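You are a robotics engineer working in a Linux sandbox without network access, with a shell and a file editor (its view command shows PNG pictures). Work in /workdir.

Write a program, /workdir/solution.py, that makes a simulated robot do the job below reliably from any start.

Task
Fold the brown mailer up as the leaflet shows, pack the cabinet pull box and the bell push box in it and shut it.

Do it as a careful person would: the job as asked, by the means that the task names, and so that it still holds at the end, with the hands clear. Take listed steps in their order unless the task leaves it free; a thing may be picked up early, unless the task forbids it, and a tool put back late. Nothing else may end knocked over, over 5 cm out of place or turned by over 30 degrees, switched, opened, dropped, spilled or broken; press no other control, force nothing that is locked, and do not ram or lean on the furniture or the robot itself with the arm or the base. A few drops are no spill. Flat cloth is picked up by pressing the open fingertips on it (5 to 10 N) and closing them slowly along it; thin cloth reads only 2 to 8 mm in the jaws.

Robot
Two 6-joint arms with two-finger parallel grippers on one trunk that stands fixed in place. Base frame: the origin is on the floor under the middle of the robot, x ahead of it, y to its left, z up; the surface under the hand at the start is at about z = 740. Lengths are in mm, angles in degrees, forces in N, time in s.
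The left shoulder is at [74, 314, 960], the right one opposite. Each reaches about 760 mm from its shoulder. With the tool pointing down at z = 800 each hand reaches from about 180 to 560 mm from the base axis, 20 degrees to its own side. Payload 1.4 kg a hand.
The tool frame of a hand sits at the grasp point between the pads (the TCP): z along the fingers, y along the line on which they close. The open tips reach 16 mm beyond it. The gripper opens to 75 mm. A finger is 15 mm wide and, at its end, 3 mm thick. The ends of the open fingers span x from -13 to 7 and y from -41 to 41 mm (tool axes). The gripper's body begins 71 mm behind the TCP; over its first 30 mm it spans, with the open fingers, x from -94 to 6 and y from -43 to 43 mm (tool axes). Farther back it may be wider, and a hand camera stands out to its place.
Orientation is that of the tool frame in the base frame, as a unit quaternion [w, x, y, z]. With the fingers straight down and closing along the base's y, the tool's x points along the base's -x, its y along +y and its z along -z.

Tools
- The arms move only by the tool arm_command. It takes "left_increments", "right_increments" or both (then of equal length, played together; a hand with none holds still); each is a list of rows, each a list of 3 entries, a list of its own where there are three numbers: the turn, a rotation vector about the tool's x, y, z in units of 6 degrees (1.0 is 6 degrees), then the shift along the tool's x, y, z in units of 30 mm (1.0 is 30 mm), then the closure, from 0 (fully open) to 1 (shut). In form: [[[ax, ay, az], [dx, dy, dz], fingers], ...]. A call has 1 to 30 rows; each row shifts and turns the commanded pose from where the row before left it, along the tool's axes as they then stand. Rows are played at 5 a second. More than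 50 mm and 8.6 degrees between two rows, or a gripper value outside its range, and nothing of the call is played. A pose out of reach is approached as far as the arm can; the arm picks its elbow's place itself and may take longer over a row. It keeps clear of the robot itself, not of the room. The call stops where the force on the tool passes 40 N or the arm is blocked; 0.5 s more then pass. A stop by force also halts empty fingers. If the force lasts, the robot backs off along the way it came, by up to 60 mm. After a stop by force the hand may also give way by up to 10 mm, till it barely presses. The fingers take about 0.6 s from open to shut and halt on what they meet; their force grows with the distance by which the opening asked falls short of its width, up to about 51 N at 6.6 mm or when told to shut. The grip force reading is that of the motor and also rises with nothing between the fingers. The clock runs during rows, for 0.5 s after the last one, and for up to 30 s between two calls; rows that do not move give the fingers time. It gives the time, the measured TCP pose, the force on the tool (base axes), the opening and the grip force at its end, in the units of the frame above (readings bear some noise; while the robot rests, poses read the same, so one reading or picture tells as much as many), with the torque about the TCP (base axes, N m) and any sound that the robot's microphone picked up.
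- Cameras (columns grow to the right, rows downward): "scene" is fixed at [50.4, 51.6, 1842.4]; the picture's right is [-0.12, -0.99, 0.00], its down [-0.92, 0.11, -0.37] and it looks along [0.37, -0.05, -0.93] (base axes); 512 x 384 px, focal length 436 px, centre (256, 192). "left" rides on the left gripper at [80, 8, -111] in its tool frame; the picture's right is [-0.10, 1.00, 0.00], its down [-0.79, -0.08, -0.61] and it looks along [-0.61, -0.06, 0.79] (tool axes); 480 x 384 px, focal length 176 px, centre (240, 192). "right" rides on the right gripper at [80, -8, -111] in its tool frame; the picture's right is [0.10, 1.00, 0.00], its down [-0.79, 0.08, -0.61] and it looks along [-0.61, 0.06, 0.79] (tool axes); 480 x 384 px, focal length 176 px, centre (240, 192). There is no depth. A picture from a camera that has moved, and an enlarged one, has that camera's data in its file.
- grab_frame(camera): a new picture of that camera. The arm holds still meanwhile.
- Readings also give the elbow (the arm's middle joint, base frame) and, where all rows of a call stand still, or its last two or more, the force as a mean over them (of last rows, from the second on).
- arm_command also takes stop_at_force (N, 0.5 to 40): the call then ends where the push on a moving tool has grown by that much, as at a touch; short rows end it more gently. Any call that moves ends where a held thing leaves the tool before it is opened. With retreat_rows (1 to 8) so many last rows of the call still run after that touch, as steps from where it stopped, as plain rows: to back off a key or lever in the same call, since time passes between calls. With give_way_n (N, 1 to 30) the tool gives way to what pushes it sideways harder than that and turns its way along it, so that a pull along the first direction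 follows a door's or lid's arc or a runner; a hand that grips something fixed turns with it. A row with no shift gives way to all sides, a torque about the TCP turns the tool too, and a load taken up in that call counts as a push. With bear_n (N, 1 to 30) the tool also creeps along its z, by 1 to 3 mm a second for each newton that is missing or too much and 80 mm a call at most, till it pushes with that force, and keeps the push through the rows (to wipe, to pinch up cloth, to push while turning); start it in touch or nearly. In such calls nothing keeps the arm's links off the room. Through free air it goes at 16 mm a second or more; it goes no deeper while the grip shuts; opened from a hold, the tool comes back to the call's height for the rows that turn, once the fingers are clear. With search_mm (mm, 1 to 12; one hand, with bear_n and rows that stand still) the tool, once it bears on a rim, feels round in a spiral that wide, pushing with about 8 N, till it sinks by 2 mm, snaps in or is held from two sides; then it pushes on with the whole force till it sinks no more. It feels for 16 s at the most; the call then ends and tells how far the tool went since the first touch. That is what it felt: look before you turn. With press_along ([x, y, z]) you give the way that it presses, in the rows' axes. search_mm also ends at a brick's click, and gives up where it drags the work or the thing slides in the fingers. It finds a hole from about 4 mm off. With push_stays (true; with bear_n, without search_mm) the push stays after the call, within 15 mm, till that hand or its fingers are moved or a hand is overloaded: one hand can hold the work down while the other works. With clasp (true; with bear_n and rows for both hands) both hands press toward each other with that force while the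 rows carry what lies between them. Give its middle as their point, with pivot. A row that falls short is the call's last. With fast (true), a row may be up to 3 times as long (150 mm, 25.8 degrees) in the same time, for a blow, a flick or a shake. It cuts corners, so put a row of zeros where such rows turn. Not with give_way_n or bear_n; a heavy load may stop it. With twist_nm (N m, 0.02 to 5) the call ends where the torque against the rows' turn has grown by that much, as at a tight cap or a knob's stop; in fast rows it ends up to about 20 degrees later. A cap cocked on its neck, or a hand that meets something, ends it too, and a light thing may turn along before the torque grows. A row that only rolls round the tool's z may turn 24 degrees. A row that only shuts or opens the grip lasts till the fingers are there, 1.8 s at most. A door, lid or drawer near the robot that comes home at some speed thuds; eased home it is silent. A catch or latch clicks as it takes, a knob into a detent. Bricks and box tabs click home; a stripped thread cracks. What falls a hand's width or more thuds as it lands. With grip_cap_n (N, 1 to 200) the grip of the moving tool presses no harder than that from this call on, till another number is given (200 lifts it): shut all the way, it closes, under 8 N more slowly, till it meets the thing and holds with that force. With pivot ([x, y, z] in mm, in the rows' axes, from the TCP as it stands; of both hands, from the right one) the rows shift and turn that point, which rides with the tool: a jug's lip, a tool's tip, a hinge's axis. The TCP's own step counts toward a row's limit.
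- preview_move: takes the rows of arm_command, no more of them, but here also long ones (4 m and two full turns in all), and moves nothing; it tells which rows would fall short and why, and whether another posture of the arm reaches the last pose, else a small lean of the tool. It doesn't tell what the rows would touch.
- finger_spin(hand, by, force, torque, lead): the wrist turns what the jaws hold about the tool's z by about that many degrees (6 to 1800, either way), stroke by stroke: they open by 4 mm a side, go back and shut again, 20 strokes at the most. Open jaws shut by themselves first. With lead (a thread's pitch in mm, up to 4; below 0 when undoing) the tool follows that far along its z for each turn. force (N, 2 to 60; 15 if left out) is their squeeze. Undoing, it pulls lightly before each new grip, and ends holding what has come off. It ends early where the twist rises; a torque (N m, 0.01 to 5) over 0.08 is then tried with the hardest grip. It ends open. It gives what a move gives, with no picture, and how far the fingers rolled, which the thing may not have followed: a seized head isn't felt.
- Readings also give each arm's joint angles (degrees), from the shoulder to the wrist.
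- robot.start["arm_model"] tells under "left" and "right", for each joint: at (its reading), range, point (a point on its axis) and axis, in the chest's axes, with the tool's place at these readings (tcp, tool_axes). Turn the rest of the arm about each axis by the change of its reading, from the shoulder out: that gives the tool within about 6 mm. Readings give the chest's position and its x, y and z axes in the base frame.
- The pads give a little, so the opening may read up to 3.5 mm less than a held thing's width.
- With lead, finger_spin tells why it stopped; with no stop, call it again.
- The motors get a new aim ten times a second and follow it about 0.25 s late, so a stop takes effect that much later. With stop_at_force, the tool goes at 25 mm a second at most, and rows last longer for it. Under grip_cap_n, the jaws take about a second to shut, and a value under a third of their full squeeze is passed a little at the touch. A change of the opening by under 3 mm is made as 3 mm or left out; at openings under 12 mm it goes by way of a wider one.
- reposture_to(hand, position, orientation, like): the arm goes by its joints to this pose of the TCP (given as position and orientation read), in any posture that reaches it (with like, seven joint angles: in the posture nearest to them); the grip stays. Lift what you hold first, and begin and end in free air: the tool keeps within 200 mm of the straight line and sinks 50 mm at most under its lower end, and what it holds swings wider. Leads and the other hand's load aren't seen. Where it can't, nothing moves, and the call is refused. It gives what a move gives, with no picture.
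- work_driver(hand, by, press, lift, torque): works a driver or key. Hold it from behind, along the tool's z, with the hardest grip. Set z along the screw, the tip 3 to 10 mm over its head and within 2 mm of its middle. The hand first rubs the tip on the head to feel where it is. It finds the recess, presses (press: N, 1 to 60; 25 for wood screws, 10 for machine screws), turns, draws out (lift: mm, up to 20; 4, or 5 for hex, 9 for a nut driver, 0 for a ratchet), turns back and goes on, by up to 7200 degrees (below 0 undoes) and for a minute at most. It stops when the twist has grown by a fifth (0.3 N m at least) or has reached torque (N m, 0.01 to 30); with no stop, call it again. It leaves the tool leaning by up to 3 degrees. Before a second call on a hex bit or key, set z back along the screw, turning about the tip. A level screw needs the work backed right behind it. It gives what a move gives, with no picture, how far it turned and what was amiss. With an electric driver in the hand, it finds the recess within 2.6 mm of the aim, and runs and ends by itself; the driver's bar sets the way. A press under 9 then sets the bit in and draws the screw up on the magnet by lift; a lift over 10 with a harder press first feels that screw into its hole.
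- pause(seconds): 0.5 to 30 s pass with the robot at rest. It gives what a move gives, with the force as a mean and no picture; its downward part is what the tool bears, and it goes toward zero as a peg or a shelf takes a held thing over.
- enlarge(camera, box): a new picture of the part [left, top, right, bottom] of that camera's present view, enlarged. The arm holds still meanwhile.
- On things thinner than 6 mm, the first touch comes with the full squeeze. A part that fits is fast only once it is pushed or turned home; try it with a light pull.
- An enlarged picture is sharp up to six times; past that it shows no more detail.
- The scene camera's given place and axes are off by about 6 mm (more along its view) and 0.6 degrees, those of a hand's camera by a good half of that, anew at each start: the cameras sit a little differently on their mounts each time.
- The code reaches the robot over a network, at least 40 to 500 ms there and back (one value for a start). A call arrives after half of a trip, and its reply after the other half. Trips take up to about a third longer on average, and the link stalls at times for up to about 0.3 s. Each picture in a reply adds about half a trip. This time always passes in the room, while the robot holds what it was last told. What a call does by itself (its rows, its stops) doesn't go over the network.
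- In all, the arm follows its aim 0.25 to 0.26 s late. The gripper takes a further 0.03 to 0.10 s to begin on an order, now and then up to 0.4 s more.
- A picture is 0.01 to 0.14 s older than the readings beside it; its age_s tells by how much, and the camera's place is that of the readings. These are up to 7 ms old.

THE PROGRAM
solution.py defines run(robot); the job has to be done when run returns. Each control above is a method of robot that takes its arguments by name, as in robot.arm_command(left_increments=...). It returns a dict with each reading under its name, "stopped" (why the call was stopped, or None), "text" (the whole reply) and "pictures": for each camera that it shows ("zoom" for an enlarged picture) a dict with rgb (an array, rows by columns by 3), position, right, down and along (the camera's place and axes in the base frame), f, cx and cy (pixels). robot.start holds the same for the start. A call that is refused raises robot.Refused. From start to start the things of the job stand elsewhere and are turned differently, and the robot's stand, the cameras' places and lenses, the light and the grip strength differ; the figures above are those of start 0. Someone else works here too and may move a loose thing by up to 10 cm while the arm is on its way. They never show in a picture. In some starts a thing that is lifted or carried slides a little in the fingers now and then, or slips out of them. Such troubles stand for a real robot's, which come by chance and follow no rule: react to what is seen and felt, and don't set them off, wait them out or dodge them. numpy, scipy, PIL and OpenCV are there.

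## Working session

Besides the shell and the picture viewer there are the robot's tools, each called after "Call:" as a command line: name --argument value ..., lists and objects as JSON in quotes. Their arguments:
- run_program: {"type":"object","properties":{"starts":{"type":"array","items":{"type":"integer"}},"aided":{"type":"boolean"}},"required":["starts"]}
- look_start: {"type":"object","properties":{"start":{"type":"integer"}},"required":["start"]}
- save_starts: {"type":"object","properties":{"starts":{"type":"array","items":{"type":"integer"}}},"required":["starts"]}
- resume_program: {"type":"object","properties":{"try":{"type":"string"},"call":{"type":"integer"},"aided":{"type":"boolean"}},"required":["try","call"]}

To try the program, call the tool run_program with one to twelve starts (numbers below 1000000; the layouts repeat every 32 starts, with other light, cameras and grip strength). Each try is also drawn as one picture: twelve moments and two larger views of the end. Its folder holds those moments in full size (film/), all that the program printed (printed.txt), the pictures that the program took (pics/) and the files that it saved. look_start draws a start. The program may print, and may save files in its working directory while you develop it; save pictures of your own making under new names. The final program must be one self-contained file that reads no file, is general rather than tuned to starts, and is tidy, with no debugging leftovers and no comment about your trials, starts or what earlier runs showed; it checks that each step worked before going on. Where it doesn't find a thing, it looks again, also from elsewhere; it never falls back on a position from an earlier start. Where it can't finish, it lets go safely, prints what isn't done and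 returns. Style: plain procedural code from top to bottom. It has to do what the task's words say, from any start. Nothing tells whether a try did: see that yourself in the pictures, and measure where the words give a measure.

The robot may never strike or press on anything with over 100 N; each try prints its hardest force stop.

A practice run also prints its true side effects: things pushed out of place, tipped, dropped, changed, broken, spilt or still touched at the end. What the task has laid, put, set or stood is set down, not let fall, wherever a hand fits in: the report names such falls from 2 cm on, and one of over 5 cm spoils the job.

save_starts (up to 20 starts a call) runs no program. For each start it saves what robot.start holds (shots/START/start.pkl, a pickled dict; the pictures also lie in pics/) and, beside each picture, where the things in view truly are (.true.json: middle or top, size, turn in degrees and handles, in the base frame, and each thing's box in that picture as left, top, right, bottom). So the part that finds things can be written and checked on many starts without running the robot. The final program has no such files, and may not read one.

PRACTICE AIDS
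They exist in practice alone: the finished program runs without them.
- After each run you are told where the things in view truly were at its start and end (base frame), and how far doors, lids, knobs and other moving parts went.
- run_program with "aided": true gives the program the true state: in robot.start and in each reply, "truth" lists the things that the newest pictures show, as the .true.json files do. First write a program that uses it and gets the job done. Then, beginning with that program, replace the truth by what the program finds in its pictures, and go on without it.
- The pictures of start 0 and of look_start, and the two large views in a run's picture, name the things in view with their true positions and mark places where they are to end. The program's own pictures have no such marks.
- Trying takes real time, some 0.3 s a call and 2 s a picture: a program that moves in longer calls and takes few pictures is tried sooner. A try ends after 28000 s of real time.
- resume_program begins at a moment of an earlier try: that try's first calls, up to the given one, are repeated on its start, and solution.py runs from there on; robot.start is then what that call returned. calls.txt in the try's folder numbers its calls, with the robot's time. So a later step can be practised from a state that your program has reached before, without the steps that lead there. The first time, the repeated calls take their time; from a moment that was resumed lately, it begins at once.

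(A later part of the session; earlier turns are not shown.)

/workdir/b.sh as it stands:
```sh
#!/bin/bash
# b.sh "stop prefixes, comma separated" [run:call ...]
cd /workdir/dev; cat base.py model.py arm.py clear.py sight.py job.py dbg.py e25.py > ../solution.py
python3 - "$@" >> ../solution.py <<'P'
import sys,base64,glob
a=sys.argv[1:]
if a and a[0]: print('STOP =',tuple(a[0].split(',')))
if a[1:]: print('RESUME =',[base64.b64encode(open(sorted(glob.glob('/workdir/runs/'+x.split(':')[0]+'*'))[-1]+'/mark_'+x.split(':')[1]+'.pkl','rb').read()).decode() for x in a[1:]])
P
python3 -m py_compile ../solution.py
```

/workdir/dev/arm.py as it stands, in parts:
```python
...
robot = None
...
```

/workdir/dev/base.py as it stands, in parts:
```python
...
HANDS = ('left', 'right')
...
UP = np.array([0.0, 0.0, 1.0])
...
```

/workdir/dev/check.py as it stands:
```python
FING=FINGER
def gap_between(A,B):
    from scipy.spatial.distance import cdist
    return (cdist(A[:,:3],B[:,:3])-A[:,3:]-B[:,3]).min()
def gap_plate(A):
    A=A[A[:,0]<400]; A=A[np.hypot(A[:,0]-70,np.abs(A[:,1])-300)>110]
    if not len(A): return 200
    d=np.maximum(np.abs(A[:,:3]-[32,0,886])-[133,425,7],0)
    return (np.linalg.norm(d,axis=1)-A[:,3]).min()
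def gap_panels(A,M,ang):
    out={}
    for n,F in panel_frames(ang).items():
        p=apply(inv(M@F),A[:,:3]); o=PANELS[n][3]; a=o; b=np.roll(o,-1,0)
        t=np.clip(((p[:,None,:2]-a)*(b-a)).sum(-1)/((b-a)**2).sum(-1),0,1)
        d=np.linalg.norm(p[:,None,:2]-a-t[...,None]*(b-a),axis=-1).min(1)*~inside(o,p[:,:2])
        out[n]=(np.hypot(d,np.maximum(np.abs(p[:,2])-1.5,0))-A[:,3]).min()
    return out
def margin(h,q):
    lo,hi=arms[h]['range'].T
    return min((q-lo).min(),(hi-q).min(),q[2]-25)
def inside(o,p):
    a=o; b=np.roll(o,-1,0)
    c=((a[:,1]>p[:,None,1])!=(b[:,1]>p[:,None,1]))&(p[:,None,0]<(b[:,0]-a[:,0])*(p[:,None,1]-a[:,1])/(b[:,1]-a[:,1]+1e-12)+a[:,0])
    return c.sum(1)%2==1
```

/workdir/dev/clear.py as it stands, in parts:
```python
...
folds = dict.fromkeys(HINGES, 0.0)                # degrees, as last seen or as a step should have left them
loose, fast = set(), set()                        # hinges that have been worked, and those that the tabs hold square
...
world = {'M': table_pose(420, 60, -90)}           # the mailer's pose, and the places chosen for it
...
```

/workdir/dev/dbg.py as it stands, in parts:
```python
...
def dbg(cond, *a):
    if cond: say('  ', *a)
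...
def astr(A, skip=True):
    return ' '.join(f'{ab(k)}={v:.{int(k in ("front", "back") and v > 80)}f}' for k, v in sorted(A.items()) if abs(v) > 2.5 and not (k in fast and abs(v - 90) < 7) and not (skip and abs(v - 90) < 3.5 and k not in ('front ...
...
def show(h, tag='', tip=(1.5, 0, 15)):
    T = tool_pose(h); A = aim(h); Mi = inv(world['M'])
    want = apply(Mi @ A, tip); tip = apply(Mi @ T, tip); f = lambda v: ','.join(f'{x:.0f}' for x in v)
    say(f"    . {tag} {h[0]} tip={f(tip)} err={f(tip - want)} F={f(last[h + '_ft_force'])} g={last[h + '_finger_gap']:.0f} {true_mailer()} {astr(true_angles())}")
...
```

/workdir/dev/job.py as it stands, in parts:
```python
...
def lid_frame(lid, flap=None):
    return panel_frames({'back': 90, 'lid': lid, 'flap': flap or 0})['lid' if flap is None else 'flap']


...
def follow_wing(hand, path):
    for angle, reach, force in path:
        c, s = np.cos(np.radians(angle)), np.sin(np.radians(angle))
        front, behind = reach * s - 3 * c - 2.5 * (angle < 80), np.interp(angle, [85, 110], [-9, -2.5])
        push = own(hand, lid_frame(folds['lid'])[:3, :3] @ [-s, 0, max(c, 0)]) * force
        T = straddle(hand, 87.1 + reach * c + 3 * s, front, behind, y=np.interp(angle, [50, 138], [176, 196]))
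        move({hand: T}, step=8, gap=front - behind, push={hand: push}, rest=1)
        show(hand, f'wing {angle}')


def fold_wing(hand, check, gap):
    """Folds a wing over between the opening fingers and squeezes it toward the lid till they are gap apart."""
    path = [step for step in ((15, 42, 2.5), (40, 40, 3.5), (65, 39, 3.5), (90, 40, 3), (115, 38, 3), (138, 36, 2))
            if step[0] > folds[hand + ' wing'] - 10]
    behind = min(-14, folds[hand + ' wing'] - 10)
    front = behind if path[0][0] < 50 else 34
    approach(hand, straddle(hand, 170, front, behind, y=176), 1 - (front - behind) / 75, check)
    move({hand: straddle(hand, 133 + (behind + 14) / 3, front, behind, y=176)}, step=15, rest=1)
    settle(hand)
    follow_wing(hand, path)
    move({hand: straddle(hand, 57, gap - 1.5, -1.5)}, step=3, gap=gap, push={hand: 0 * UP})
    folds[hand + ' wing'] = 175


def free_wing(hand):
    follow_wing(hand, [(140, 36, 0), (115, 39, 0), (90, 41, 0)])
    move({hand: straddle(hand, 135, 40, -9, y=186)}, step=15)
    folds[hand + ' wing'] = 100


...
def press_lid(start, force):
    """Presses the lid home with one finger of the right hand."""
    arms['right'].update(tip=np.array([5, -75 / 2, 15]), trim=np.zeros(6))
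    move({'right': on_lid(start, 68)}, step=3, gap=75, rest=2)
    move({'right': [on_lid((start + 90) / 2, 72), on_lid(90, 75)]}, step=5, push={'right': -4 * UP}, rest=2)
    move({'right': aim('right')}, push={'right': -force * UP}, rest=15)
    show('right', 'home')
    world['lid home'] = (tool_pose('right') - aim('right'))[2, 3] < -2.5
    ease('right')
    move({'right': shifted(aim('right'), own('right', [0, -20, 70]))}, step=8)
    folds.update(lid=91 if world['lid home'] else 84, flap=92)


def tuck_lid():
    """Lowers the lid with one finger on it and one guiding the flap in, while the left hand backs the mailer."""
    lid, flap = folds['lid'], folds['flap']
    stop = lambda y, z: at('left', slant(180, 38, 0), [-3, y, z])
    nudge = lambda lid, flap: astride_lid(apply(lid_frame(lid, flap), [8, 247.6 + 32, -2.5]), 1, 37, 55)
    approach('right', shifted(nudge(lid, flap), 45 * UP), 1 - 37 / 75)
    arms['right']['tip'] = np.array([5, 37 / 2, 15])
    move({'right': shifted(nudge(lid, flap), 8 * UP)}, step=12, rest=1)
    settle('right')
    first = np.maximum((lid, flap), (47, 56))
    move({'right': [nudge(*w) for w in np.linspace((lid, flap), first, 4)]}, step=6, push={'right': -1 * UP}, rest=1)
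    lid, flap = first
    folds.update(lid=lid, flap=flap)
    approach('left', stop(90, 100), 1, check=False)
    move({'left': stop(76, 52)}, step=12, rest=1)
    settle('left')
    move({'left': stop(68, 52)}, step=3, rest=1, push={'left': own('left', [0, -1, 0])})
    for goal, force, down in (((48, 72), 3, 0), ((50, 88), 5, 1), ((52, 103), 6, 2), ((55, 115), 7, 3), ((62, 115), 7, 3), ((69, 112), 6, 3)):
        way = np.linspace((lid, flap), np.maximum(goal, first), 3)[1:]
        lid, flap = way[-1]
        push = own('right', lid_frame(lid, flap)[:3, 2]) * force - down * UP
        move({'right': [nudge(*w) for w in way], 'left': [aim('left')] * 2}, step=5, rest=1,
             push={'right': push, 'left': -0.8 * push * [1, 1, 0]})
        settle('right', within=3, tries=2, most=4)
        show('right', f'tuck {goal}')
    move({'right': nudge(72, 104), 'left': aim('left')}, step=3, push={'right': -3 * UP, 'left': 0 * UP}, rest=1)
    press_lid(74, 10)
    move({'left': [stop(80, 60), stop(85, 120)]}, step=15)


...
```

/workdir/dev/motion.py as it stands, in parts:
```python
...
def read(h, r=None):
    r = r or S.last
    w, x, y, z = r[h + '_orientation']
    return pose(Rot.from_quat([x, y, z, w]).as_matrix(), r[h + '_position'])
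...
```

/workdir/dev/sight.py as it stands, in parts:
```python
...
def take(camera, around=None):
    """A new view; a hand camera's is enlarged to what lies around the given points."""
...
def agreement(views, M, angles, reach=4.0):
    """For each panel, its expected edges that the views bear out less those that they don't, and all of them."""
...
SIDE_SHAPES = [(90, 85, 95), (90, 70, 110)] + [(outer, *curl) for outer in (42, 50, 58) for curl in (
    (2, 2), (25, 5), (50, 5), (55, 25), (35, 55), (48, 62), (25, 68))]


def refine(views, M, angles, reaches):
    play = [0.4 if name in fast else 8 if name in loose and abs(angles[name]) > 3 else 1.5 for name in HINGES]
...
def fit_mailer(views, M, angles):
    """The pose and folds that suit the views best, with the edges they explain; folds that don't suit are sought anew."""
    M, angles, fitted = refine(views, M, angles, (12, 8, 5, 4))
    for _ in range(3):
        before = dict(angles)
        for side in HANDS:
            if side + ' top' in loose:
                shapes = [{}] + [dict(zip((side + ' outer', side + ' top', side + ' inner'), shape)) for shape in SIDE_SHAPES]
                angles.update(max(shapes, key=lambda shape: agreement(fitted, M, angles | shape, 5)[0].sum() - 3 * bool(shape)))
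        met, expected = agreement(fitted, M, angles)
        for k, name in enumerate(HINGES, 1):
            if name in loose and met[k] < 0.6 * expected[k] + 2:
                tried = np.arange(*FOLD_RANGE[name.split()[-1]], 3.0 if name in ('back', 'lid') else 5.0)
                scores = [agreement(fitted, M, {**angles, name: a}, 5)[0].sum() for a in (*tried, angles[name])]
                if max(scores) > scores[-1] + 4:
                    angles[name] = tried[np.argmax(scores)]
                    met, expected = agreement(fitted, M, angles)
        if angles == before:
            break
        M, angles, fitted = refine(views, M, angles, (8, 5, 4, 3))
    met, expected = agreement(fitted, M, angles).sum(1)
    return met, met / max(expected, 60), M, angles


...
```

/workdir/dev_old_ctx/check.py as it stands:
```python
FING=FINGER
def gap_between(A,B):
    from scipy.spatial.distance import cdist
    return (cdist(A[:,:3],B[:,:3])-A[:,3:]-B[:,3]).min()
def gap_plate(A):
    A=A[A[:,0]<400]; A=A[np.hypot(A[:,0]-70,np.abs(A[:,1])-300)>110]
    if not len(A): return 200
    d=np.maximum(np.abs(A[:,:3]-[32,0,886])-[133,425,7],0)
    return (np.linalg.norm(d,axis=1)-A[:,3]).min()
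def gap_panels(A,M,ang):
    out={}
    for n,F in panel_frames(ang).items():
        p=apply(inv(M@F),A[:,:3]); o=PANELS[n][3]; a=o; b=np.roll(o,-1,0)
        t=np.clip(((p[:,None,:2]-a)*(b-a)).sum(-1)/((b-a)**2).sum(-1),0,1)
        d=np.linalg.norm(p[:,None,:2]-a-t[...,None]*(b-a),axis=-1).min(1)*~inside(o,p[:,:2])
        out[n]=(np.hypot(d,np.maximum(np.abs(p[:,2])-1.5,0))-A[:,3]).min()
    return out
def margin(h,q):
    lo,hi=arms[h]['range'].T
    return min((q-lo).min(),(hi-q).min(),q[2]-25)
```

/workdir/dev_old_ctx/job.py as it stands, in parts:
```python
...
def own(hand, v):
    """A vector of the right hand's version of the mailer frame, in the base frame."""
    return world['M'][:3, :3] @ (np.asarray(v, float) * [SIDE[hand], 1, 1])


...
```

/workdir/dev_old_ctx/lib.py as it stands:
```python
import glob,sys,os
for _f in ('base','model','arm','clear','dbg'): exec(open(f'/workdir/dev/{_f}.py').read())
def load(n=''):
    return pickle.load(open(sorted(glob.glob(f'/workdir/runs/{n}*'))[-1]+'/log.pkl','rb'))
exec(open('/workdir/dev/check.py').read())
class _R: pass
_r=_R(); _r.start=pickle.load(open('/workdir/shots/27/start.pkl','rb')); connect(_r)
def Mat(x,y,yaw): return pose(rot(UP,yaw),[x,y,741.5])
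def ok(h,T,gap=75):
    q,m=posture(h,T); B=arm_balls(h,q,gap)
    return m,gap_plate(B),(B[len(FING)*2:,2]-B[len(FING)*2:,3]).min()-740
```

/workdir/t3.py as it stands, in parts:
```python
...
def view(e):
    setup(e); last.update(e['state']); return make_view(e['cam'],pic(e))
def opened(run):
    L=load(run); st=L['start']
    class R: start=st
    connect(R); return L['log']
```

```bash
cd /workdir && cat dev/dbg.py dev/e25.py t3.py t.py; for s in 184 160 168; do echo "== $s"; grep -n "tuck\|home\|DONE" runs/061_start$s/trace.txt | cut -c1-260; done
```

```text
# ---------------------------------------------------------------- development aids
import pickle, time
np.set_printoptions(precision=1, suppress=True, linewidth=200)
LOG = []
USE_TRUTH = False
QUIET = True
TRACE = open('trace.txt', 'w') if 'NO_TRACE' not in globals() else None
KEY = {'wall top': 'top', 'outer wall': 'outer', 'inner wall': 'inner', 'lid wing': 'wing', 'front wall': 'front', 'back wall': 'back', 'tuck flap': 'flap'}
def say(*a):
    print(*a, file=TRACE, flush=True)
def dbg(cond, *a):
    if cond: say('  ', *a)
def short(n):
    n = n.replace('brown mailer ', '')
    for a, b in KEY.items(): n = n.replace(a, b)
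    return n
def true_angles(tr=None):
    return {short(t['name']): t['now'] for t in (tr or last.get('truth') or []) if 'now' in t}
def true_mailer(tr=None):
    m = [t for t in (tr or last.get('truth') or []) if t['name'] == 'brown mailer']
    return '%d,%d,%d,%d,%d' % (*m[0]['centre'], m[0]['yaw'], m[0]['tilt']) if m else ''
ab = lambda k: ''.join(w[0] for w in k.split()).upper() if ' ' in k else k
def astr(A, skip=True):
    return ' '.join(f'{ab(k)}={v:.{int(k in ("front", "back") and v > 80)}f}' for k, v in sorted(A.items()) if abs(v) > 2.5 and not (k in fast and abs(v - 90) < 7) and not (skip and abs(v - 90) < 3.5 and k not in ('front', 'back', 'lid')))
def tstr():
    return str(true_mailer()) + ' ' + astr(true_angles(), False)
SEEN = {}
def picture(camera, box=None):
    r = robot.enlarge(camera=camera, box=box) if box is not None else robot.grab_frame(camera=camera)
    p = r['pictures']['zoom' if box is not None else camera]
    if 'truth' in r:
        last['truth'] = r['truth']
        if SEEN.get('t') != last['t']: SEEN.clear()
        SEEN.update({t['name']: t for t in r['truth']}, t=last['t'])
    LOG.append(dict(cam=camera, box=box, pic=dict(p, rgb=None), png=cv2.imencode('.jpg', p['rgb'][..., ::-1], [1, 97, cv2.IMWRITE_JPEG_SAMPLING_FACTOR, 0x111111])[1], n=robot.n, folds=dict(folds), loose=set(loose), fast=set(fast), world=dict(world), things=dict(things),
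                    state={k: v for k, v in last.items() if k not in ('pictures', 'text', 'arm_model')}, cal={h: (a['offset'], a['mount']) for h, a in arms.items()}))
    return p
def seen():
    return [t for k, t in SEEN.items() if k != 't']
def compare(best, views):
    _, share, M, A = best
    out = f'look #{len(LOG) - len(views)} {share:.2f} {M[0, 3]:.0f},{M[1, 3]:.0f},{yaw_of(M):.0f} {astr(A, False)}'
    if 'brown mailer' in SEEN:
        if world.get('gauge') is None: world['gauge'] = M @ inv(true_M(seen()))
        T = world['gauge'] @ true_M(seen()); TA = true_angles(seen()); d = apart(T, M)
        bad = [f'{ab(k)}:{v:.0f}' for k, v in TA.items() if abs(v - A[k]) > (4 if k.split()[-1] not in ('top', 'inner') else 12)]
        if d[0] > 4 or d[1] > 1.5 or bad: out += f'  ## TRUE {true_mailer(seen())} d={d[0]:.0f} ' + ' '.join(bad)
    say(out)
def gauge():
    world['gauge'] = None
def override():
    if USE_TRUTH and 'brown mailer' in SEEN:
        if apart(world['gauge'] @ true_M(seen()), world['M'])[0] > 8: world['M'] = world['gauge'] @ true_M(seen())
        folds.update({k: v for k, v in true_angles(seen()).items() if abs(v - folds[k]) > 6})
def save():
    pickle.dump(dict(log=LOG, start=START), open('log.pkl', 'wb'))
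def show(h, tag='', tip=(1.5, 0, 15)):
    T = tool_pose(h); A = aim(h); Mi = inv(world['M'])
    want = apply(Mi @ A, tip); tip = apply(Mi @ T, tip); f = lambda v: ','.join(f'{x:.0f}' for x in v)
    say(f"    . {tag} {h[0]} tip={f(tip)} err={f(tip - want)} F={f(last[h + '_ft_force'])} g={last[h + '_finger_gap']:.0f} {true_mailer()} {astr(true_angles())}")
FLATC = {'front': (0, -94.7), 'back': (0, 95.2), 'lid': (0, 188.2), 'flap': (0, 278)}
for _s, _k in (('left', -1), ('right', 1)):
    FLATC.update({_s + ' ' + n: (_k * x, y) for n, x, y in (('front ear', 122.5, -93.7), ('back ear', 122.5, 93.7), ('outer', 132, 0), ('top', 168.9, 0), ('inner', 205.1, 0), ('wing', 112, 189))})
def true_M(tr):
    F = panel_frames({**folds, **true_angles(tr)}); known = true_angles(tr)
    m = [t for t in tr if t['name'] == 'brown mailer'][0]
    A = [[0, 0, 0]]; B = [m['centre']]
    for t in tr:
        n = short(t['name'])
        if n in FLATC and PANELS[n][0] in ('floor', *known):
            A.append(apply(F[n], [*FLATC[n], 0])); B.append(t['centre'])
    A = np.array(A, float); B = np.array(B, float)
    f = lambda x: np.r_[(apply(table_pose(*x), A) - B)[:, :2].ravel(), (x[2] - m['yaw']) * 1.0]
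    return table_pose(*least_squares(f, [*m['centre'][:2], m['yaw']], loss='soft_l1').x)
def remarks(reply):
    for line in reply['text'].split('\n'):
        if not line.startswith(('t:', 'left_', 'right_', 'chest', 'truth', 'stops so far')) and 'joints allow' not in line and 'head pan' not in line and line.strip():
            say('  >>', line[:200])
def where():
    for t in seen():
        if t['name'] in ITEMS:
            t = dict(t, centre=apply(world['gauge'] if world.get('gauge') is not None else np.eye(4), t['centre']).round()); P = things.get(t['name'], [np.eye(4)])[0]
            say('   ', t['name'][:4], 'true', t['centre'], t['yaw'], t.get('tilt'), 'in box', apply(inv(world['M']), t['centre']).round(), 'err', (P[:3, 3] - t['centre']).round(), round((yaw_of(P) - t['yaw'] + 90) % 180 - 90))

RESUME = None
class Counter:
    """Counts the calls, so that a checkpoint knows its call number."""
    def __init__(s, r, n=0): s.r = r; s.n = n; s.start = r.start; s.Refused = getattr(r, 'Refused', Exception); s.dry = hasattr(r, 'T') and isinstance(r.T, dict)
    def __getattr__(s, k):
        def f(*a, **kw):
            s.n += 1
            return getattr(s.r, k)(*a, **kw)
        return f
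STOP = ()
def mark(name):
    if name.startswith(STOP): raise Unfinished('stop at ' + name)
    pickle.dump(dict(n=robot.n, arms=arms, last={k: v for k, v in last.items() if k != 'pictures'}, world=world, folds=folds, loose=loose, fast=fast, things=things, colour=table_colour, start=START, name=name), open(f'mark_{robot.n}.pkl', 'wb'))
    say(f'[{name} @{robot.n} t={last["t"]:.0f} cpu={time.process_time():.0f}]')
def begin(r):
    global robot, START
    if RESUME is None:
        START = dict(r.start, pictures={k: dict(p, rgb=None) for k, p in r.start['pictures'].items()})
        connect(Counter(r)); return None
    import base64
    S = min((pickle.loads(base64.b64decode(x)) for x in RESUME), key=lambda S: abs(S['last']['t'] - r.start['t']) + sum(np.abs(np.array(S['last'][h + '_position']) - r.start[h + '_position']).sum() for h in HANDS)); robot = Counter(r, S['n']); START = robot.start = S['start']
    arms.update(S['arms']); last.update(S['last']); world.update(S['world']); folds.update(S['folds']); things.update(S['things']); table_colour.update(S['colour'])
    loose.update(S.get('loose', ['left wing', 'front', 'back', 'lid'] + [h for h in HINGES if 'ear' in h])); fast.update(S.get('fast', []))
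    if 'loose' not in S:
        for h in HANDS:
            if world.get(h + ' seated'): hold_fast(f'{h} {part}' for part in ('outer', 'top', 'inner', 'front ear', 'back ear'))
    if robot.dry: r.resume(S)
    return S
def run(r):
    begin(r)
    try:
        do_job(); say('DONE'); print('DONE')
    except Unfinished as why:
        say('UNFINISHED', why); print('UNFINISHED', why)
    finally:
        save()
USE_TRUTH = False
exec(open('/workdir/dev/lib.py').read())
import time
def setup(e):
    folds.update(e['folds']); loose.clear(); loose.update(e['loose']); fast.clear(); fast.update(e['fast']); world.update(e['world']); things.clear(); things.update(e['things'])
    for h in HANDS: arms[h]['offset'],arms[h]['mount']=e['cal'][h]
def pic(e): return dict(e['pic'],rgb=cv2.imdecode(e['png'],1)[...,::-1])
def view(e):
    setup(e); last.update(e['state']); return make_view(e['cam'],pic(e))
def opened(run):
    L=load(run); st=L['start']
    class R: start=st
    connect(R); return L['log']
import sys,pickle,runpy,numpy as np,os
os.makedirs('/tmp/t',exist_ok=True); os.chdir('/tmp/t')
G=runpy.run_path('/workdir/solution.py',init_globals={'NO_TRACE':1}); g=G['run'].__globals__
exec(open('/workdir/dev/check.py').read(),g); globals().update({k:v for k,v in g.items() if not k.startswith('__')})
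class R: start=pickle.load(open('/workdir/shots/27/start.pkl','rb'))
connect(R)
def dense():
    P=[]
    for z in np.arange(15,-66,-2.):
        wide=np.interp(-z,[-15,35,52],[-4,-50,-94]); th=np.interp(-z,[-15,12,55],[2.5,6.5,22])
        P+=[(x,y,z) for x in np.linspace(wide,7,2+int((7-wide)/3)) for y in (0,th)]
    return np.array(P)
D=dense()
def fingers(T,gap=0): return apply(T,np.vstack([(D+[0,gap/2,0])*[1,s,1] for s in (1,-1)]))
== 184
247:    . tuck (48, 72) r tip=6,-44,141 err=2,-2,-3 F=-1,-2,0 g=37 445,-10,741,-86,0 flap=66 LW=103 lid=54 RW=95
248:    . tuck (50, 88) r tip=9,-45,123 err=5,-6,-10 F=-5,-1,1 g=37 445,-11,741,-86,0 flap=77 LW=103 lid=60 RW=95
249:    . tuck (52, 103) r tip=10,-38,119 err=5,-4,-5 F=-12,-6,4 g=38 445,-11,741,-86,0 flap=100 LW=103 lid=60 RW=95
250:    . tuck (55, 115) r tip=10,-34,112 err=5,-4,-4 F=-15,-9,7 g=38 451,-10,741,-84,0 flap=99 LW=103 lid=64 RW=95
251:    . tuck (62, 115) r tip=10,-35,100 err=5,-1,-3 F=-2,-0,4 g=37 455,-9,741,-83,0 flap=94 LW=103 lid=70 RW=95
252:    . tuck (69, 112) r tip=6,-38,87 err=2,-0,-2 F=-5,-4,8 g=37 456,-8,741,-84,0 LW=103 lid=76 RW=95
253:    . home r tip=9,-68,60 err=4,-6,-1 F=-3,-2,16 g=75 456,-7,741,-84,0 flap=39 LW=103 lid=87 RW=95
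256:    . tuck (48, 72) r tip=8,-51,126 err=3,-3,-6 F=-3,-0,-1 g=37 454,-9,741,-83,0 flap=65 LW=103 lid=62 RW=95
257:    . tuck (50, 88) r tip=9,-44,122 err=4,-2,-3 F=-6,-3,-1 g=37 454,-9,741,-82,0 flap=83 LW=103 lid=62 RW=95
258:    . tuck (52, 103) r tip=11,-38,116 err=6,-2,-5 F=-11,-9,3 g=38 457,-11,742,-80,0 flap=97 LW=103 lid=64 RW=95
259:    . tuck (55, 115) r tip=12,-32,112 err=7,-2,-4 F=-7,-4,7 g=38 463,-9,741,-78,0 flap=96 LW=103 lid=67 RW=95
260:    . tuck (62, 115) r tip=11,-38,97 err=6,-4,-6 F=-8,-6,1 g=38 463,-9,741,-78,0 LW=103 lid=74 RW=95
261:    . tuck (69, 112) r tip=7,-40,87 err=2,-2,-2 F=-5,-4,0 g=37 466,-6,741,-79,0 flap=86 LW=103 lid=78 RW=95
262:    . home r tip=9,-72,61 err=4,-9,-0 F=-4,-1,15 g=75 466,-6,741,-79,0 flap=39 LW=103 lid=87 RW=95
265:    . tuck (48, 72) r tip=6,-50,128 err=1,-1,-3 F=-3,0,-2 g=37 463,-8,741,-78,0 flap=65 LW=103 lid=61 RW=95
266:    . tuck (50, 88) r tip=7,-47,118 err=2,-4,-6 F=-6,-1,-2 g=37 463,-8,741,-78,0 flap=80 LW=103 lid=64 RW=95
267:    . tuck (52, 103) r tip=12,-38,114 err=7,-2,-5 F=-8,-7,-1 g=38 467,-11,742,-74,0 flap=96 LW=103 lid=66 RW=95
268:    . tuck (55, 115) r tip=11,-31,115 err=6,-1,-2 F=-8,-6,7 g=38 473,-7,741,-72,0 flap=96 LW=103 lid=66 RW=95
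269:    . tuck (62, 115) r tip=10,-37,99 err=5,-3,-4 F=-8,-7,4 g=38 473,-7,741,-72,0 LW=103 lid=74 RW=95
270:    . tuck (69, 112) r tip=8,-40,86 err=3,-2,-3 F=-9,-8,6 g=37 474,-5,741,-72,0 flap=85 LW=103 lid=79 RW=95
271:    . home r tip=8,-74,61 err=4,-11,0 F=-2,-0,15 g=75 473,-5,741,-72,0 flap=40 LW=103 lid=87 RW=95
275:    . tuck (48, 72) r tip=7,-51,124 err=2,-2,-6 F=-1,-0,-2 g=37 472,-6,741,-72,0 flap=65 LW=103 lid=62 RW=95
276:    . tuck (50, 88) r tip=8,-46,121 err=3,-2,-2 F=-1,-1,-0 g=37 472,-6,741,-72,0 flap=82 LW=103 lid=62 RW=95
277:    . tuck (52, 103) r tip=8,-41,114 err=3,-5,-5 F=-12,-6,2 g=37 472,-6,741,-72,0 flap=98 LW=103 lid=64 RW=95
278:    . tuck (55, 115) r tip=12,-31,114 err=7,-1,-2 F=-7,-7,5 g=37 481,-6,741,-66,0 flap=98 LW=103 lid=64 RW=95
279:    . tuck (62, 115) r tip=9,-36,97 err=5,-2,-6 F=-4,-6,1 g=37 482,-4,742,-66,0 LW=103 lid=73 RW=95
280:    . tuck (69, 112) r tip=7,-39,87 err=2,-2,-3 F=-5,-6,0 g=37 481,-2,741,-67,0 LW=103 lid=78 RW=95
281:    . home r tip=7,-73,60 err=2,-11,-1 F=1,1,14 g=75 481,-1,741,-67,0 flap=38 LW=103 lid=87 RW=95
288:    . home r tip=4,-64,57 err=-1,-2,-4 F=0,3,14 g=75 501,17,741,-67,0 flap=9 LW=103 lid=88 RW=95
290:DONE
== 160
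268:    . tuck (48, 72) r tip=8,-44,141 err=3,-3,-4 F=-2,-1,0 g=37 447,-25,741,-90,0 flap=66 LW=103 lid=52 RW=98
269:    . tuck (50, 88) r tip=8,-41,130 err=4,-2,-3 F=-7,-1,-0 g=37 447,-25,741,-90,0 flap=84 LW=103 lid=55 RW=98
270:    . tuck (52, 103) r tip=8,-31,125 err=3,3,0 F=-7,-5,4 g=37 447,-25,741,-90,0 flap=114 LW=103 lid=54 RW=98
271:    . tuck (55, 115) r tip=9,-30,114 err=4,-0,-2 F=-10,-4,5 g=37 449,-26,741,-89,0 flap=115 LW=103 lid=60 RW=98
272:    . tuck (62, 115) r tip=9,-34,100 err=4,0,-3 F=-8,-5,-0 g=37 449,-26,741,-89,0 flap=115 LW=103 lid=68 RW=98
273:    . tuck (69, 112) r tip=3,-36,91 err=-1,2,2 F=-4,-3,5 g=37 450,-25,741,-89,0 flap=115 LW=103 lid=70 RW=98
274:    . home r tip=7,-68,54 err=2,-6,-7 F=1,1,10 g=75 447,-24,741,-89,0 LW=103 lid=91 RW=97
276:DONE
== 168
267:    . tuck (48, 72) r tip=7,-44,141 err=2,-2,-4 F=-3,-1,1 g=37 447,-29,741,-88,0 flap=67 LW=103 lid=52 RW=96
268:    . tuck (50, 88) r tip=7,-42,127 err=2,-3,-6 F=-5,-0,1 g=37 447,-29,741,-88,0 flap=85 LW=103 lid=56 RW=96
269:    . tuck (52, 103) r tip=7,-33,124 err=2,1,-0 F=-10,-4,4 g=37 447,-29,741,-88,0 flap=109 LW=103 lid=55 RW=96
270:    . tuck (55, 115) r tip=11,-28,115 err=6,2,-1 F=-11,-7,5 g=38 451,-32,741,-85,0 flap=115 LW=103 lid=59 RW=96
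271:    . tuck (62, 115) r tip=8,-33,101 err=3,0,-2 F=-5,-4,5 g=37 451,-32,741,-85,0 flap=115 LW=103 lid=66 RW=96
272:    . tuck (69, 112) r tip=2,-35,93 err=-2,3,3 F=-0,0,0 g=37 452,-30,741,-85,0 flap=115 LW=103 lid=68 RW=96
273:    . home r tip=10,-66,55 err=5,-4,-6 F=1,2,11 g=75 449,-29,741,-86,0 LW=103 lid=91 RW=96
275:DONE
```

```bash
cd /workdir && for s in 168 170 166 160 172; do echo "== $s"; grep -n "wing [0-9]* l\|HITCH the wing\|pinch l.*LW" runs/061_start$s/trace.txt | cut -c1-150 | tail -16; done; sed -n 244,290p runs/061_start184/trace.txt | grep "look\|^\[" | cut -c1-200; cat dev/lib.py
```

```text
== 168
229:    . wing 40 l tip=-120,50,111 err=-0,-7,-3 F=8,5,-1 g=30 434,-4,742,-92,0 LW=34
230:    . wing 65 l tip=-105,53,121 err=1,2,3 F=8,6,-1 g=40 434,-4,742,-91,1 LW=47 lid=7
231:    . wing 90 l tip=-97,58,124 err=-7,11,0 F=7,6,-2 g=48 434,-5,743,-92,1 LW=63 lid=8
232:    . wing 115 l tip=-89,60,125 err=-15,14,-5 F=8,7,-3 g=38 435,-11,742,-93,1 LW=58 lid=8
233:    . wing 138 l tip=-73,68,130 err=-11,17,-5 F=1,4,-2 g=29 435,-13,742,-93,1 LW=31 lid=8
234:    . pinch l tip=-60,65,134 err=-3,4,-1 F=-6,0,0 g=0 435,-13,742,-93,0 LW=31
235:   HITCH the wing was missed
241:    . wing 40 l tip=-114,45,114 err=5,-9,-1 F=8,4,-2 g=30 438,-6,742,-95,0 LW=51
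242:    . wing 65 l tip=-102,47,121 err=4,-3,4 F=6,5,-1 g=40 438,-6,742,-95,0 LW=70 lid=4
243:    . wing 90 l tip=-85,41,127 err=5,-3,4 F=6,4,-2 g=48 438,-6,742,-95,0 LW=100
244:    . wing 115 l tip=-71,42,130 err=3,-2,1 F=7,4,-2 g=39 439,-7,742,-95,0 LW=119
245:    . wing 138 l tip=-65,48,133 err=-3,-0,-2 F=1,4,-3 g=29 439,-7,742,-95,0 LW=135
246:    . pinch l tip=-64,57,132 err=-7,-1,-2 F=-8,3,-0 g=6 439,-7,742,-95,0 LW=172
262:    . wing 140 l tip=-61,22,123 err=1,1,1 F=4,-1,-0 g=28 448,-29,741,-88,0 flap=47 LW=128 lid=26 RW=96
263:    . wing 115 l tip=-73,21,119 err=1,2,3 F=2,-2,-0 g=39 448,-29,741,-88,0 flap=47 LW=104 lid=26 RW=96
264:    . wing 90 l tip=-88,25,117 err=2,4,6 F=-6,-2,2 g=49 448,-29,741,-88,0 flap=47 LW=104 lid=26 RW=96
== 170
224:    . wing 15 l tip=-115,54,118 err=13,-9,4 F=8,4,-2 g=14 442,14,743,-93,2 LI=97 LT=82 LW=25
225:    . wing 40 l tip=-109,46,117 err=11,-10,3 F=7,4,-3 g=29 441,14,744,-92,2 LI=97 LT=82 LW=46
226:    . wing 65 l tip=-87,35,125 err=19,-15,7 F=6,4,-1 g=41 441,14,741,-92,0 LI=97 LT=82
227:    . wing 90 l tip=-81,41,132 err=9,-5,8 F=7,6,-1 g=48 442,12,742,-94,0 LI=97 LT=82 LW=94
228:    . wing 115 l tip=-74,47,134 err=-0,1,5 F=7,9,-2 g=38 445,8,742,-96,0 LI=97 LT=82 LW=97 lid=3
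229:    . wing 138 l tip=-70,54,136 err=-8,4,1 F=1,7,-2 g=29 446,6,742,-97,0 LI=97 LT=82 LW=101 lid=3
230:    . pinch l tip=-50,53,141 err=7,-8,7 F=-8,1,0 g=0 446,3,741,-97,0 LT=82 LW=126 lid=-5
231:   HITCH the wing was missed
237:    . wing 65 l tip=-94,42,123 err=12,-10,5 F=7,3,-2 g=41 446,13,742,-92,0 LT=82
238:    . wing 90 l tip=-80,43,131 err=10,-4,7 F=8,4,-2 g=48 446,13,742,-92,0 LT=82 LW=104
239:    . wing 115 l tip=-68,45,135 err=6,-2,5 F=7,4,-1 g=38 446,13,742,-92,0 LT=82 LW=123
240:    . wing 138 l tip=-62,49,136 err=-0,-2,1 F=-1,3,-3 g=29 446,13,742,-92,0 LT=82 LW=138
241:    . pinch l tip=-61,61,137 err=-4,-1,3 F=-8,2,-1 g=6 445,13,742,-92,0 LT=82 LW=172
257:    . wing 140 l tip=-60,23,125 err=1,1,2 F=4,-2,-3 g=28 450,-2,741,-88,0 flap=47 LT=83 LW=134 lid=25 RW=96
258:    . wing 115 l tip=-72,20,120 err=1,1,5 F=1,-1,1 g=39 450,-2,741,-88,0 flap=47 LT=83 LW=110 lid=25 RW=96
259:    . wing 90 l tip=-90,24,116 err=0,2,5 F=-6,-2,1 g=49 450,-2,741,-88,0 flap=47 LT=83 LW=104 lid=25 RW=96
== 166
235:    . wing 15 l tip=-123,54,119 err=6,-10,4 F=8,4,-2 g=15 428,21,743,-91,1 LW=25
236:    . wing 40 l tip=-113,44,118 err=6,-13,3 F=8,6,-3 g=30 428,22,743,-91,2 LW=49 lid=5
237:    . wing 65 l tip=-94,39,128 err=12,-12,10 F=6,5,-2 g=40 428,21,742,-91,0 LW=81 lid=3
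238:    . wing 90 l tip=-84,41,134 err=6,-6,10 F=5,6,-2 g=47 428,21,742,-91,0 LW=94
239:    . wing 115 l tip=-78,47,136 err=-4,1,6 F=7,9,-0 g=38 431,18,742,-93,0 LW=97 lid=3
240:    . wing 138 l tip=-74,55,137 err=-12,4,2 F=-1,6,-4 g=29 432,16,742,-94,0 LW=100
241:    . pinch l tip=-58,57,142 err=-1,-4,7 F=-7,2,1 g=0 433,13,741,-95,0 LW=121 lid=-5
242:   HITCH the wing was missed
248:    . wing 65 l tip=-97,41,115 err=9,-11,-4 F=7,3,-2 g=41 434,19,742,-91,0 LW=82
249:    . wing 90 l tip=-83,43,122 err=8,-5,-2 F=7,3,-2 g=48 434,19,742,-91,0 LW=100
250:    . wing 115 l tip=-71,45,125 err=2,-3,-5 F=7,4,-1 g=38 433,19,742,-91,0 LW=118
251:    . wing 138 l tip=-66,51,127 err=-4,-2,-8 F=-1,4,-4 g=29 433,19,742,-91,0 LW=133
252:    . pinch l tip=-65,63,127 err=-8,0,-8 F=-8,3,-1 g=5 433,19,742,-90,0 LW=172
268:    . wing 140 l tip=-61,20,117 err=1,-1,-5 F=5,-2,-3 g=28 433,-1,741,-86,0 flap=47 LW=128 lid=27 RW=96
269:    . wing 115 l tip=-73,17,112 err=0,-2,-3 F=0,-1,2 g=39 433,-1,741,-86,0 flap=47 LW=104 lid=26 RW=96
270:    . wing 90 l tip=-89,22,110 err=1,0,-1 F=-4,-2,2 g=49 433,-1,741,-86,0 flap=47 LW=104 lid=26 RW=96
== 160
76:    . pinch l tip=-111,189,10 err=-1,-3,-3 F=3,5,1 g=2 434,98,741,-60,0 front=95.4 LFE=-43 LW=29 RFE=-41
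81:    . pinch l tip=-56,-59,41 err=-1,-1,-1 F=4,-2,-0 g=2 439,94,742,-57,0 back=73 front=95.4 LFE=-43 LW=-3 RFE=-41
87:    . pinch l tip=-55,-65,41 err=0,0,-1 F=-5,1,0 g=2 450,14,742,-95,0 back=70 front=85.7 LFE=-43 LW=-3 RFE=-41
131:    . pinch l tip=-55,-64,41 err=0,-0,-0 F=-4,2,1 g=2 438,-7,742,-92,0 back=55 front=86.7 LBE=97 LFE=95 LW=-3 RBE=98 RFE=98
156:    . pinch l tip=-89,44,44 err=0,-1,-1 F=-2,2,-0 g=2 443,10,742,-97,0 back=58 front=86.8 LBE=97 LFE=95 LO=31 LW=-3 RBE=98 RFE=98
232:    . pinch l tip=-97,-19,51 err=-2,-1,-1 F=0,-1,-0 g=9 436,-6,742,-92,0 LW=-3
241:    . wing 15 l tip=-128,58,111 err=1,-6,-3 F=8,4,-2 g=15 448,1,742,-93,0 LW=15
242:    . wing 40 l tip=-120,49,110 err=-0,-7,-4 F=3,3,-3 g=30 448,1,742,-93,1 LW=34
243:    . wing 65 l tip=-104,53,119 err=2,2,1 F=7,5,-1 g=40 448,1,743,-93,1 LW=51 lid=6
244:    . wing 90 l tip=-95,54,124 err=-5,8,1 F=8,6,-2 g=48 448,1,743,-93,2 LW=73 lid=7
245:    . wing 115 l tip=-72,47,127 err=2,1,-3 F=7,4,-1 g=39 450,-3,742,-94,0 LW=112
246:    . wing 138 l tip=-67,52,133 err=-5,1,-2 F=-1,3,-3 g=29 450,-3,742,-94,0 LW=126
247:    . pinch l tip=-65,63,132 err=-8,2,-2 F=-7,2,0 g=6 450,-4,742,-95,0 LW=172
263:    . wing 140 l tip=-61,21,121 err=0,-1,-1 F=6,-0,-2 g=28 448,-25,741,-90,0 flap=46 LW=120 lid=24 RW=98
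264:    . wing 115 l tip=-73,20,116 err=0,1,1 F=1,-0,1 g=39 448,-25,741,-90,0 flap=46 LW=104 lid=24 RW=98
265:    . wing 90 l tip=-89,24,116 err=1,3,6 F=-6,-1,1 g=48 448,-25,741,-90,0 flap=46 LW=104 lid=24 RW=98
== 172
67:    . pinch l tip=-114,191,13 err=-4,-1,-1 F=0,3,-0 g=2 419,94,741,-54,0 front=95.4 LFE=-44 LW=29 RFE=-44
72:    . pinch l tip=-55,-58,41 err=-0,-0,-0 F=4,-3,0 g=2 422,87,742,-51,0 back=72 front=94.4 LFE=-43 LW=-3 RFE=-43
78:    . pinch l tip=-55,-64,42 err=-0,1,-0 F=-2,0,-1 g=2 443,4,742,-90,0 back=64 front=86.0 LFE=-43 LW=-3 RFE=-43
122:    . pinch l tip=-55,-63,41 err=0,-0,-1 F=5,-3,0 g=2 442,-1,741,-92,0 back=56 front=87.9 LBE=95 LFE=100 LW=-3 RBE=99 RFE=94
144:    . pinch l tip=-90,46,48 err=-0,0,2 F=4,-4,1 g=2 431,-3,742,-91,0 back=58 front=85.5 LBE=97 LFE=100 LO=32 LW=-3 RBE=98
226:    . pinch l tip=-96,-18,53 err=-1,0,1 F=-2,2,-1 g=9 433,-5,742,-93,0 LW=-3
235:    . wing 15 l tip=-121,58,121 err=7,-6,7 F=9,4,-1 g=14 443,-1,743,-94,1 LW=19
236:    . wing 40 l tip=-115,50,120 err=4,-7,5 F=7,5,-1 g=30 443,-1,743,-94,1 LW=38
237:    . wing 65 l tip=-97,47,129 err=9,-4,11 F=7,5,-1 g=40 443,-1,742,-94,1 LW=69 lid=5
238:    . wing 90 l tip=-79,41,134 err=11,-5,10 F=6,5,-2 g=48 443,-1,741,-94,0 LW=100
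239:    . wing 115 l tip=-66,44,140 err=8,-2,10 F=8,4,-2 g=38 443,-1,742,-94,0 LW=120
240:    . wing 138 l tip=-59,49,143 err=4,-2,8 F=-0,3,-2 g=29 443,-1,742,-94,0 LW=137
241:    . pinch l tip=-57,60,143 err=-0,-1,9 F=-8,3,0 g=6 443,-1,742,-94,0 LW=172
257:    . wing 140 l tip=-54,17,132 err=8,-5,9 F=5,-2,-1 g=28 442,-28,741,-90,0 flap=46 LW=131 lid=26 RW=97
258:    . wing 115 l tip=-66,16,128 err=7,-3,13 F=2,-1,1 g=39 442,-28,741,-89,0 flap=46 LW=106 lid=26 RW=97
259:    . wing 90 l tip=-81,18,124 err=9,-4,14 F=-6,-1,1 g=48 442,-28,741,-89,0 flap=46 LW=104 lid=26 RW=97
look #116 0.78 440,-11,-87 flap=47 LW=104 lid=27 RW=96
[shut the lid @760 t=1578 cpu=48]
look #119 0.75 452,-11,-84 flap=47 LW=101 lid=54 RW=97
[shut the lid @799 t=1653 cpu=50]
look #122 0.73 461,-10,-79 flap=45 LW=101 lid=54 RW=96
[shut the lid @837 t=1725 cpu=52]
look #125 0.47 468,-9,-73 flap=92 LW=101 lid=92 RW=97  ## TRUE 473,-5,741,-72,0 d=3 flap:49 lid:55
look #127 0.70 468,-7,-73 flap=49 LW=101 lid=55 RW=97
[shut the lid @882 t=1806 cpu=54]
look #130 0.56 474,-4,-68 flap=116 LW=122 lid=87 RW=95  ## TRUE 481,-1,741,-67,0 d=1 flap:46 LW:103 lid:55
[shut the lid @923 t=1881 cpu=56]
look #133 0.53 477,-3,-68 flap=116 LW=121 lid=89 RW=94  ## TRUE 483,1,741,-67,0 d=2 flap:46 LW:103 lid:55
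[shut the lid @936 t=1904 cpu=57]
look #135 0.54 496,12,-67 flap=93 LW=121 lid=90 RW=97  ## TRUE 501,17,741,-67,0 d=3 flap:27 LW:103 lid:56
import glob,sys,os
NO_TRACE=1
for _f in ('base','model','arm','clear','sight','dbg'): exec(open(f'/workdir/dev/{_f}.py').read())
def load(n=''):
    return pickle.load(open(sorted(glob.glob(f'/workdir/runs/{n}*'))[-1]+'/log.pkl','rb'))
exec(open('/workdir/dev/check.py').read())
class _R: pass
_r=_R(); _r.start=pickle.load(open('/workdir/shots/27/start.pkl','rb')); connect(_r)
def Mat(x,y,yaw): return pose(rot(UP,yaw),[x,y,741.5])
def ok(h,T,gap=75):
    q,m=posture(h,T); B=arm_balls(h,q,gap)
    return m,gap_plate(B),(B[len(FING)*2:,2]-B[len(FING)*2:,3]).min()-740

def replay(e):
    last.update(e['state']); return make_view(e['cam'],e['pic'])
def overlay(view,pic,M,ang,scale=1):
    im=cv2.resize(pic['rgb'][...,::-1].copy(),None,fx=scale,fy=scale); e=match_edges(view,panel_poses(M,ang),4)
    for uv,o,s,w in zip(e['uv'],e['outer'],e['strength']*np.exp(-(e['off']/4)**2),e['weight']):
        if w>0: cv2.circle(im,tuple(np.round((uv+.5)*scale-.5).astype(int).tolist()),1,((0,255,0) if o else (255,255,0)) if s>.4 else (0,0,255),-1)
    return im
def sheet(ims,c):
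    h,w=max(i.shape[0] for i in ims),max(i.shape[1] for i in ims); ims=[np.pad(i,((0,h-i.shape[0]),(0,w-i.shape[1]),(0,0))) for i in ims]
    while len(ims)%c: ims.append(ims[0]*0)
    cv2.imwrite('/workdir/pics/s.png',np.vstack([np.hstack(ims[i:i+c]) for i in range(0,len(ims),c)]))
def shot(s):
    import json
    st=pickle.load(open(f'/workdir/shots/{s}/start.pkl','rb')); T={}
    for f in glob.glob(f'/workdir/shots/{s}/pics/*.true.json'):
        for t in json.load(open(f))['things']: T[t['name']]=t
    return st,T
```

```bash
cd /workdir && cp dev/job.py dev/job_061.py && cp dev/sight.py dev/sight_061.py && python3 - <<'P'
import re
s=open('dev/sight.py').read()
s=s.replace("""    (2, 2), (25, 5), (50, 5), (55, 25), (35, 55), (48, 62), (25, 68))]
""","""    (2, 2), (25, 5), (50, 5), (55, 25), (35, 55), (48, 62), (25, 68))]
LID_SHAPES = [(91, 90)] + [(lid, flap) for lid in (26, 35, 45, 50, 55) for flap in (28, 47, 60)]
SHAPES = {('lid', 'flap'): LID_SHAPES} | {(f'{side} outer', f'{side} top', f'{side} inner'): SIDE_SHAPES for side in HANDS}
""")
s=s.replace("""        for side in HANDS:
            if side + ' top' in loose:
                shapes = [{}] + [dict(zip((side + ' outer', side + ' top', side + ' inner'), shape)) for shape in SIDE_SHAPES]
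                angles.update(max(shapes, key=lambda shape: agreement(fitted, M, angles | shape, 5)[0].sum() - 3 * bool(shape)))
""","""        for hinges, usual in SHAPES.items():
            if loose.issuperset(hinges):
                shapes = [{}] + [dict(zip(hinges, shape)) for shape in usual]
                angles.update(max(shapes, key=lambda shape: agreement(fitted, M, angles | shape, 5)[0].sum() - 3 * bool(shape)))
""")
open('dev/sight.py','w').write(s)
j=open('dev/job.py').read()
j=j.replace("""    for angle, reach, force in path:
        c, s = np.cos(np.radians(angle)), np.sin(np.radians(angle))
        front, behind = reach * s - 3 * c - 2.5 * (angle < 80), np.interp(angle, [85, 110], [-9, -2.5])
        push = own(hand, lid_frame(folds['lid'])[:3, :3] @ [-s, 0, max(c, 0)]) * force
""","""    for angle, reach, inward, forward in path:
        c, s = np.cos(np.radians(angle)), np.sin(np.radians(angle))
        front, behind = reach * s - 3 * c - 2.5 * (angle < 80), np.interp(angle, [15, 65, 90, 115, 138], [-9, -17, -17, -6, -2.5])
        push = own(hand, lid_frame(folds['lid'])[:3, :3] @ [-inward, 0, forward])
""")
j=j.replace("""    path = [step for step in ((15, 42, 2.5), (40, 40, 3.5), (65, 39, 3.5), (90, 40, 3), (115, 38, 3), (138, 36, 2))
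            if step[0] > folds[hand + ' wing'] - 10]
""","""    path = ((15, 42, 0.6, 1.8), (40, 41, 1.6, 2), (65, 41, 2.5, 1.8), (90, 41, 3, 0.8), (115, 38, 3, 0), (138, 36, 1.5, 0))
    path = [step for step in path if step[0] > folds[hand + ' wing'] - 10]
""")
j=j.replace("follow_wing(hand, [(140, 36, 0), (115, 39, 0), (90, 41, 0)])","follow_wing(hand, [(140, 36, 0, 0), (115, 39, 0, 0), (90, 41, 0, 0)])")
j=j.replace("""    first = np.maximum((lid, flap), (47, 56))
""","""    rests, first = lid, np.maximum((lid, flap), (44, 56))
""")
j=j.replace("""    for goal, force, down in (((48, 72), 3, 0), ((50, 88), 5, 1), ((52, 103), 6, 2), ((55, 115), 7, 3), ((62, 115), 7, 3), ((69, 112), 6, 3)):
        way = np.linspace((lid, flap), np.maximum(goal, first), 3)[1:]
        lid, flap = way[-1]
        push = own('right', lid_frame(lid, flap)[:3, 2]) * force - down * UP
""","""    for *goal, lift, force, along in ((44, 72, 0, 3, -1), (45, 88, 5, 5, -0.5), (47, 103, 8, 6.5, 0.8), (50, 115, 6, 7.5, 2.3),
                                      (57, 115, 0, 7, 2.7), (63, 115, 0, 7, 2.8), (69, 112, 0, 6, 3)):
        way = np.linspace((lid, flap), np.maximum(goal, (rests - lift, first[1])), 3)[1:]
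        lid, flap = way[-1]
        push = own('right', lid_frame(lid, flap)[:3, :3] @ [0, along - max(rests - 26, 0) / 35, force])
""")
j=j.replace("""        show('right', f'tuck {goal}')
""","""        show('right', f'tuck {goal}')
        dbg(goal[0] in (50, 63) and not robot.dry and take('right') and False)
""")
j=j.replace("[2, 3] < -2.5","[2, 3] < -3")
open('dev/job.py','w').write(j)
P
./b.sh "" && cat > /tmp/a.py <<'P'
exec(open('/workdir/t3.py').read())
import time
for run,idx in (('061_start184',(116,119,125,130,133,135)),('061_start160',None),('061_start170',None),('061_start166',None)):
    L=opened(run)
    for i in idx or (len(L)-2,len(L)-5):
        if L[i]['cam']!='left': continue
        V=[view(L[i]),view(L[i+1])]
        t=time.time(); b=fit_mailer(V,world['M'],folds)
        print(run,i,'%.2f'%b[1],astr({k:v for k,v in folds.items() if k in('lid','flap')},False),'->',astr(b[3],False),'%.1fs'%(time.time()-t))
P
python3 /tmp/a.py; grep -h "^look" runs/061_start1*/trace.txt | grep "lid=9\|lid=8" | cut -c1-120
```

```text
061_start184 116 0.77 flap=48 lid=26 -> flap=47 LW=104 lid=27 RW=96 0.2s
061_start184 119 0.75 flap=92 lid=84 -> flap=47 LW=101 lid=54 RW=97 0.4s
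061_start184 125 0.73 flap=92 lid=84 -> flap=48 LW=101 lid=54 RW=102 0.6s
061_start184 130 0.75 flap=92 lid=84 -> flap=45 LW=101 lid=55 RW=100 0.4s
061_start184 133 0.75 flap=116 lid=87 -> flap=46 LW=144 lid=55 RW=98 0.7s
061_start184 135 0.81 flap=92 lid=91 -> flap=26 LW=101 lid=55 RW=101 0.6s
061_start160 130 0.89 flap=92 lid=91 -> flap=106 LW=104 lid=91 RW=100 0.5s
061_start160 127 0.80 flap=46 lid=26 -> flap=44 LW=103 lid=25 RW=99 0.1s
061_start170 130 0.87 flap=92 lid=91 -> flap=92 LW=104 lid=92 RW=97 0.2s
061_start170 127 0.78 flap=47 lid=26 -> flap=46 LW=104 lid=26 RW=96 0.3s
061_start166 140 0.89 flap=92 lid=91 -> flap=92 LW=104 lid=90 RW=94 0.1s
061_start166 137 0.79 flap=46 lid=26 -> flap=45 LW=104 lid=28 RW=94 0.3s
look #130 0.88 439,-14,-88 flap=106 LW=104 lid=91 RW=100
look #144 0.90 446,-13,-87 flap=106 LW=105 lid=91 RW=99
look #140 0.89 443,-12,-86 flap=92 LW=104 lid=90 RW=94
look #127 0.84 446,-20,-84 flap=92 LW=103 lid=92 RW=97
look #122 0.89 445,-16,-82 flap=92 LW=103 lid=92 RW=94
look #130 0.87 453,-13,-85 flap=92 LW=104 lid=92 RW=97
look #131 0.90 445,-20,-86 flap=92 LW=103 lid=92 RW=95
look #120 0.90 442,-13,-87 flap=106 LW=104 lid=92 RW=95
look #144 0.87 428,-13,-87 flap=106 LW=104 lid=91 RW=98
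look #125 0.47 468,-9,-73 flap=92 LW=101 lid=92 RW=97  ## TRUE 473,-5,741,-72,0 d=3 flap:49 lid:55
look #130 0.56 474,-4,-68 flap=116 LW=122 lid=87 RW=95  ## TRUE 481,-1,741,-67,0 d=1 flap:46 LW:103 lid:55
look #133 0.53 477,-3,-68 flap=116 LW=121 lid=89 RW=94  ## TRUE 483,1,741,-67,0 d=2 flap:46 LW:103 lid:55
look #135 0.54 496,12,-67 flap=93 LW=121 lid=90 RW=97  ## TRUE 501,17,741,-67,0 d=3 flap:27 LW:103 lid:56
look #125 0.85 437,-8,-85 flap=92 LW=104 lid=92 RW=98
look #122 0.88 447,-15,-85 flap=101 LW=105 lid=91 RW=96
```

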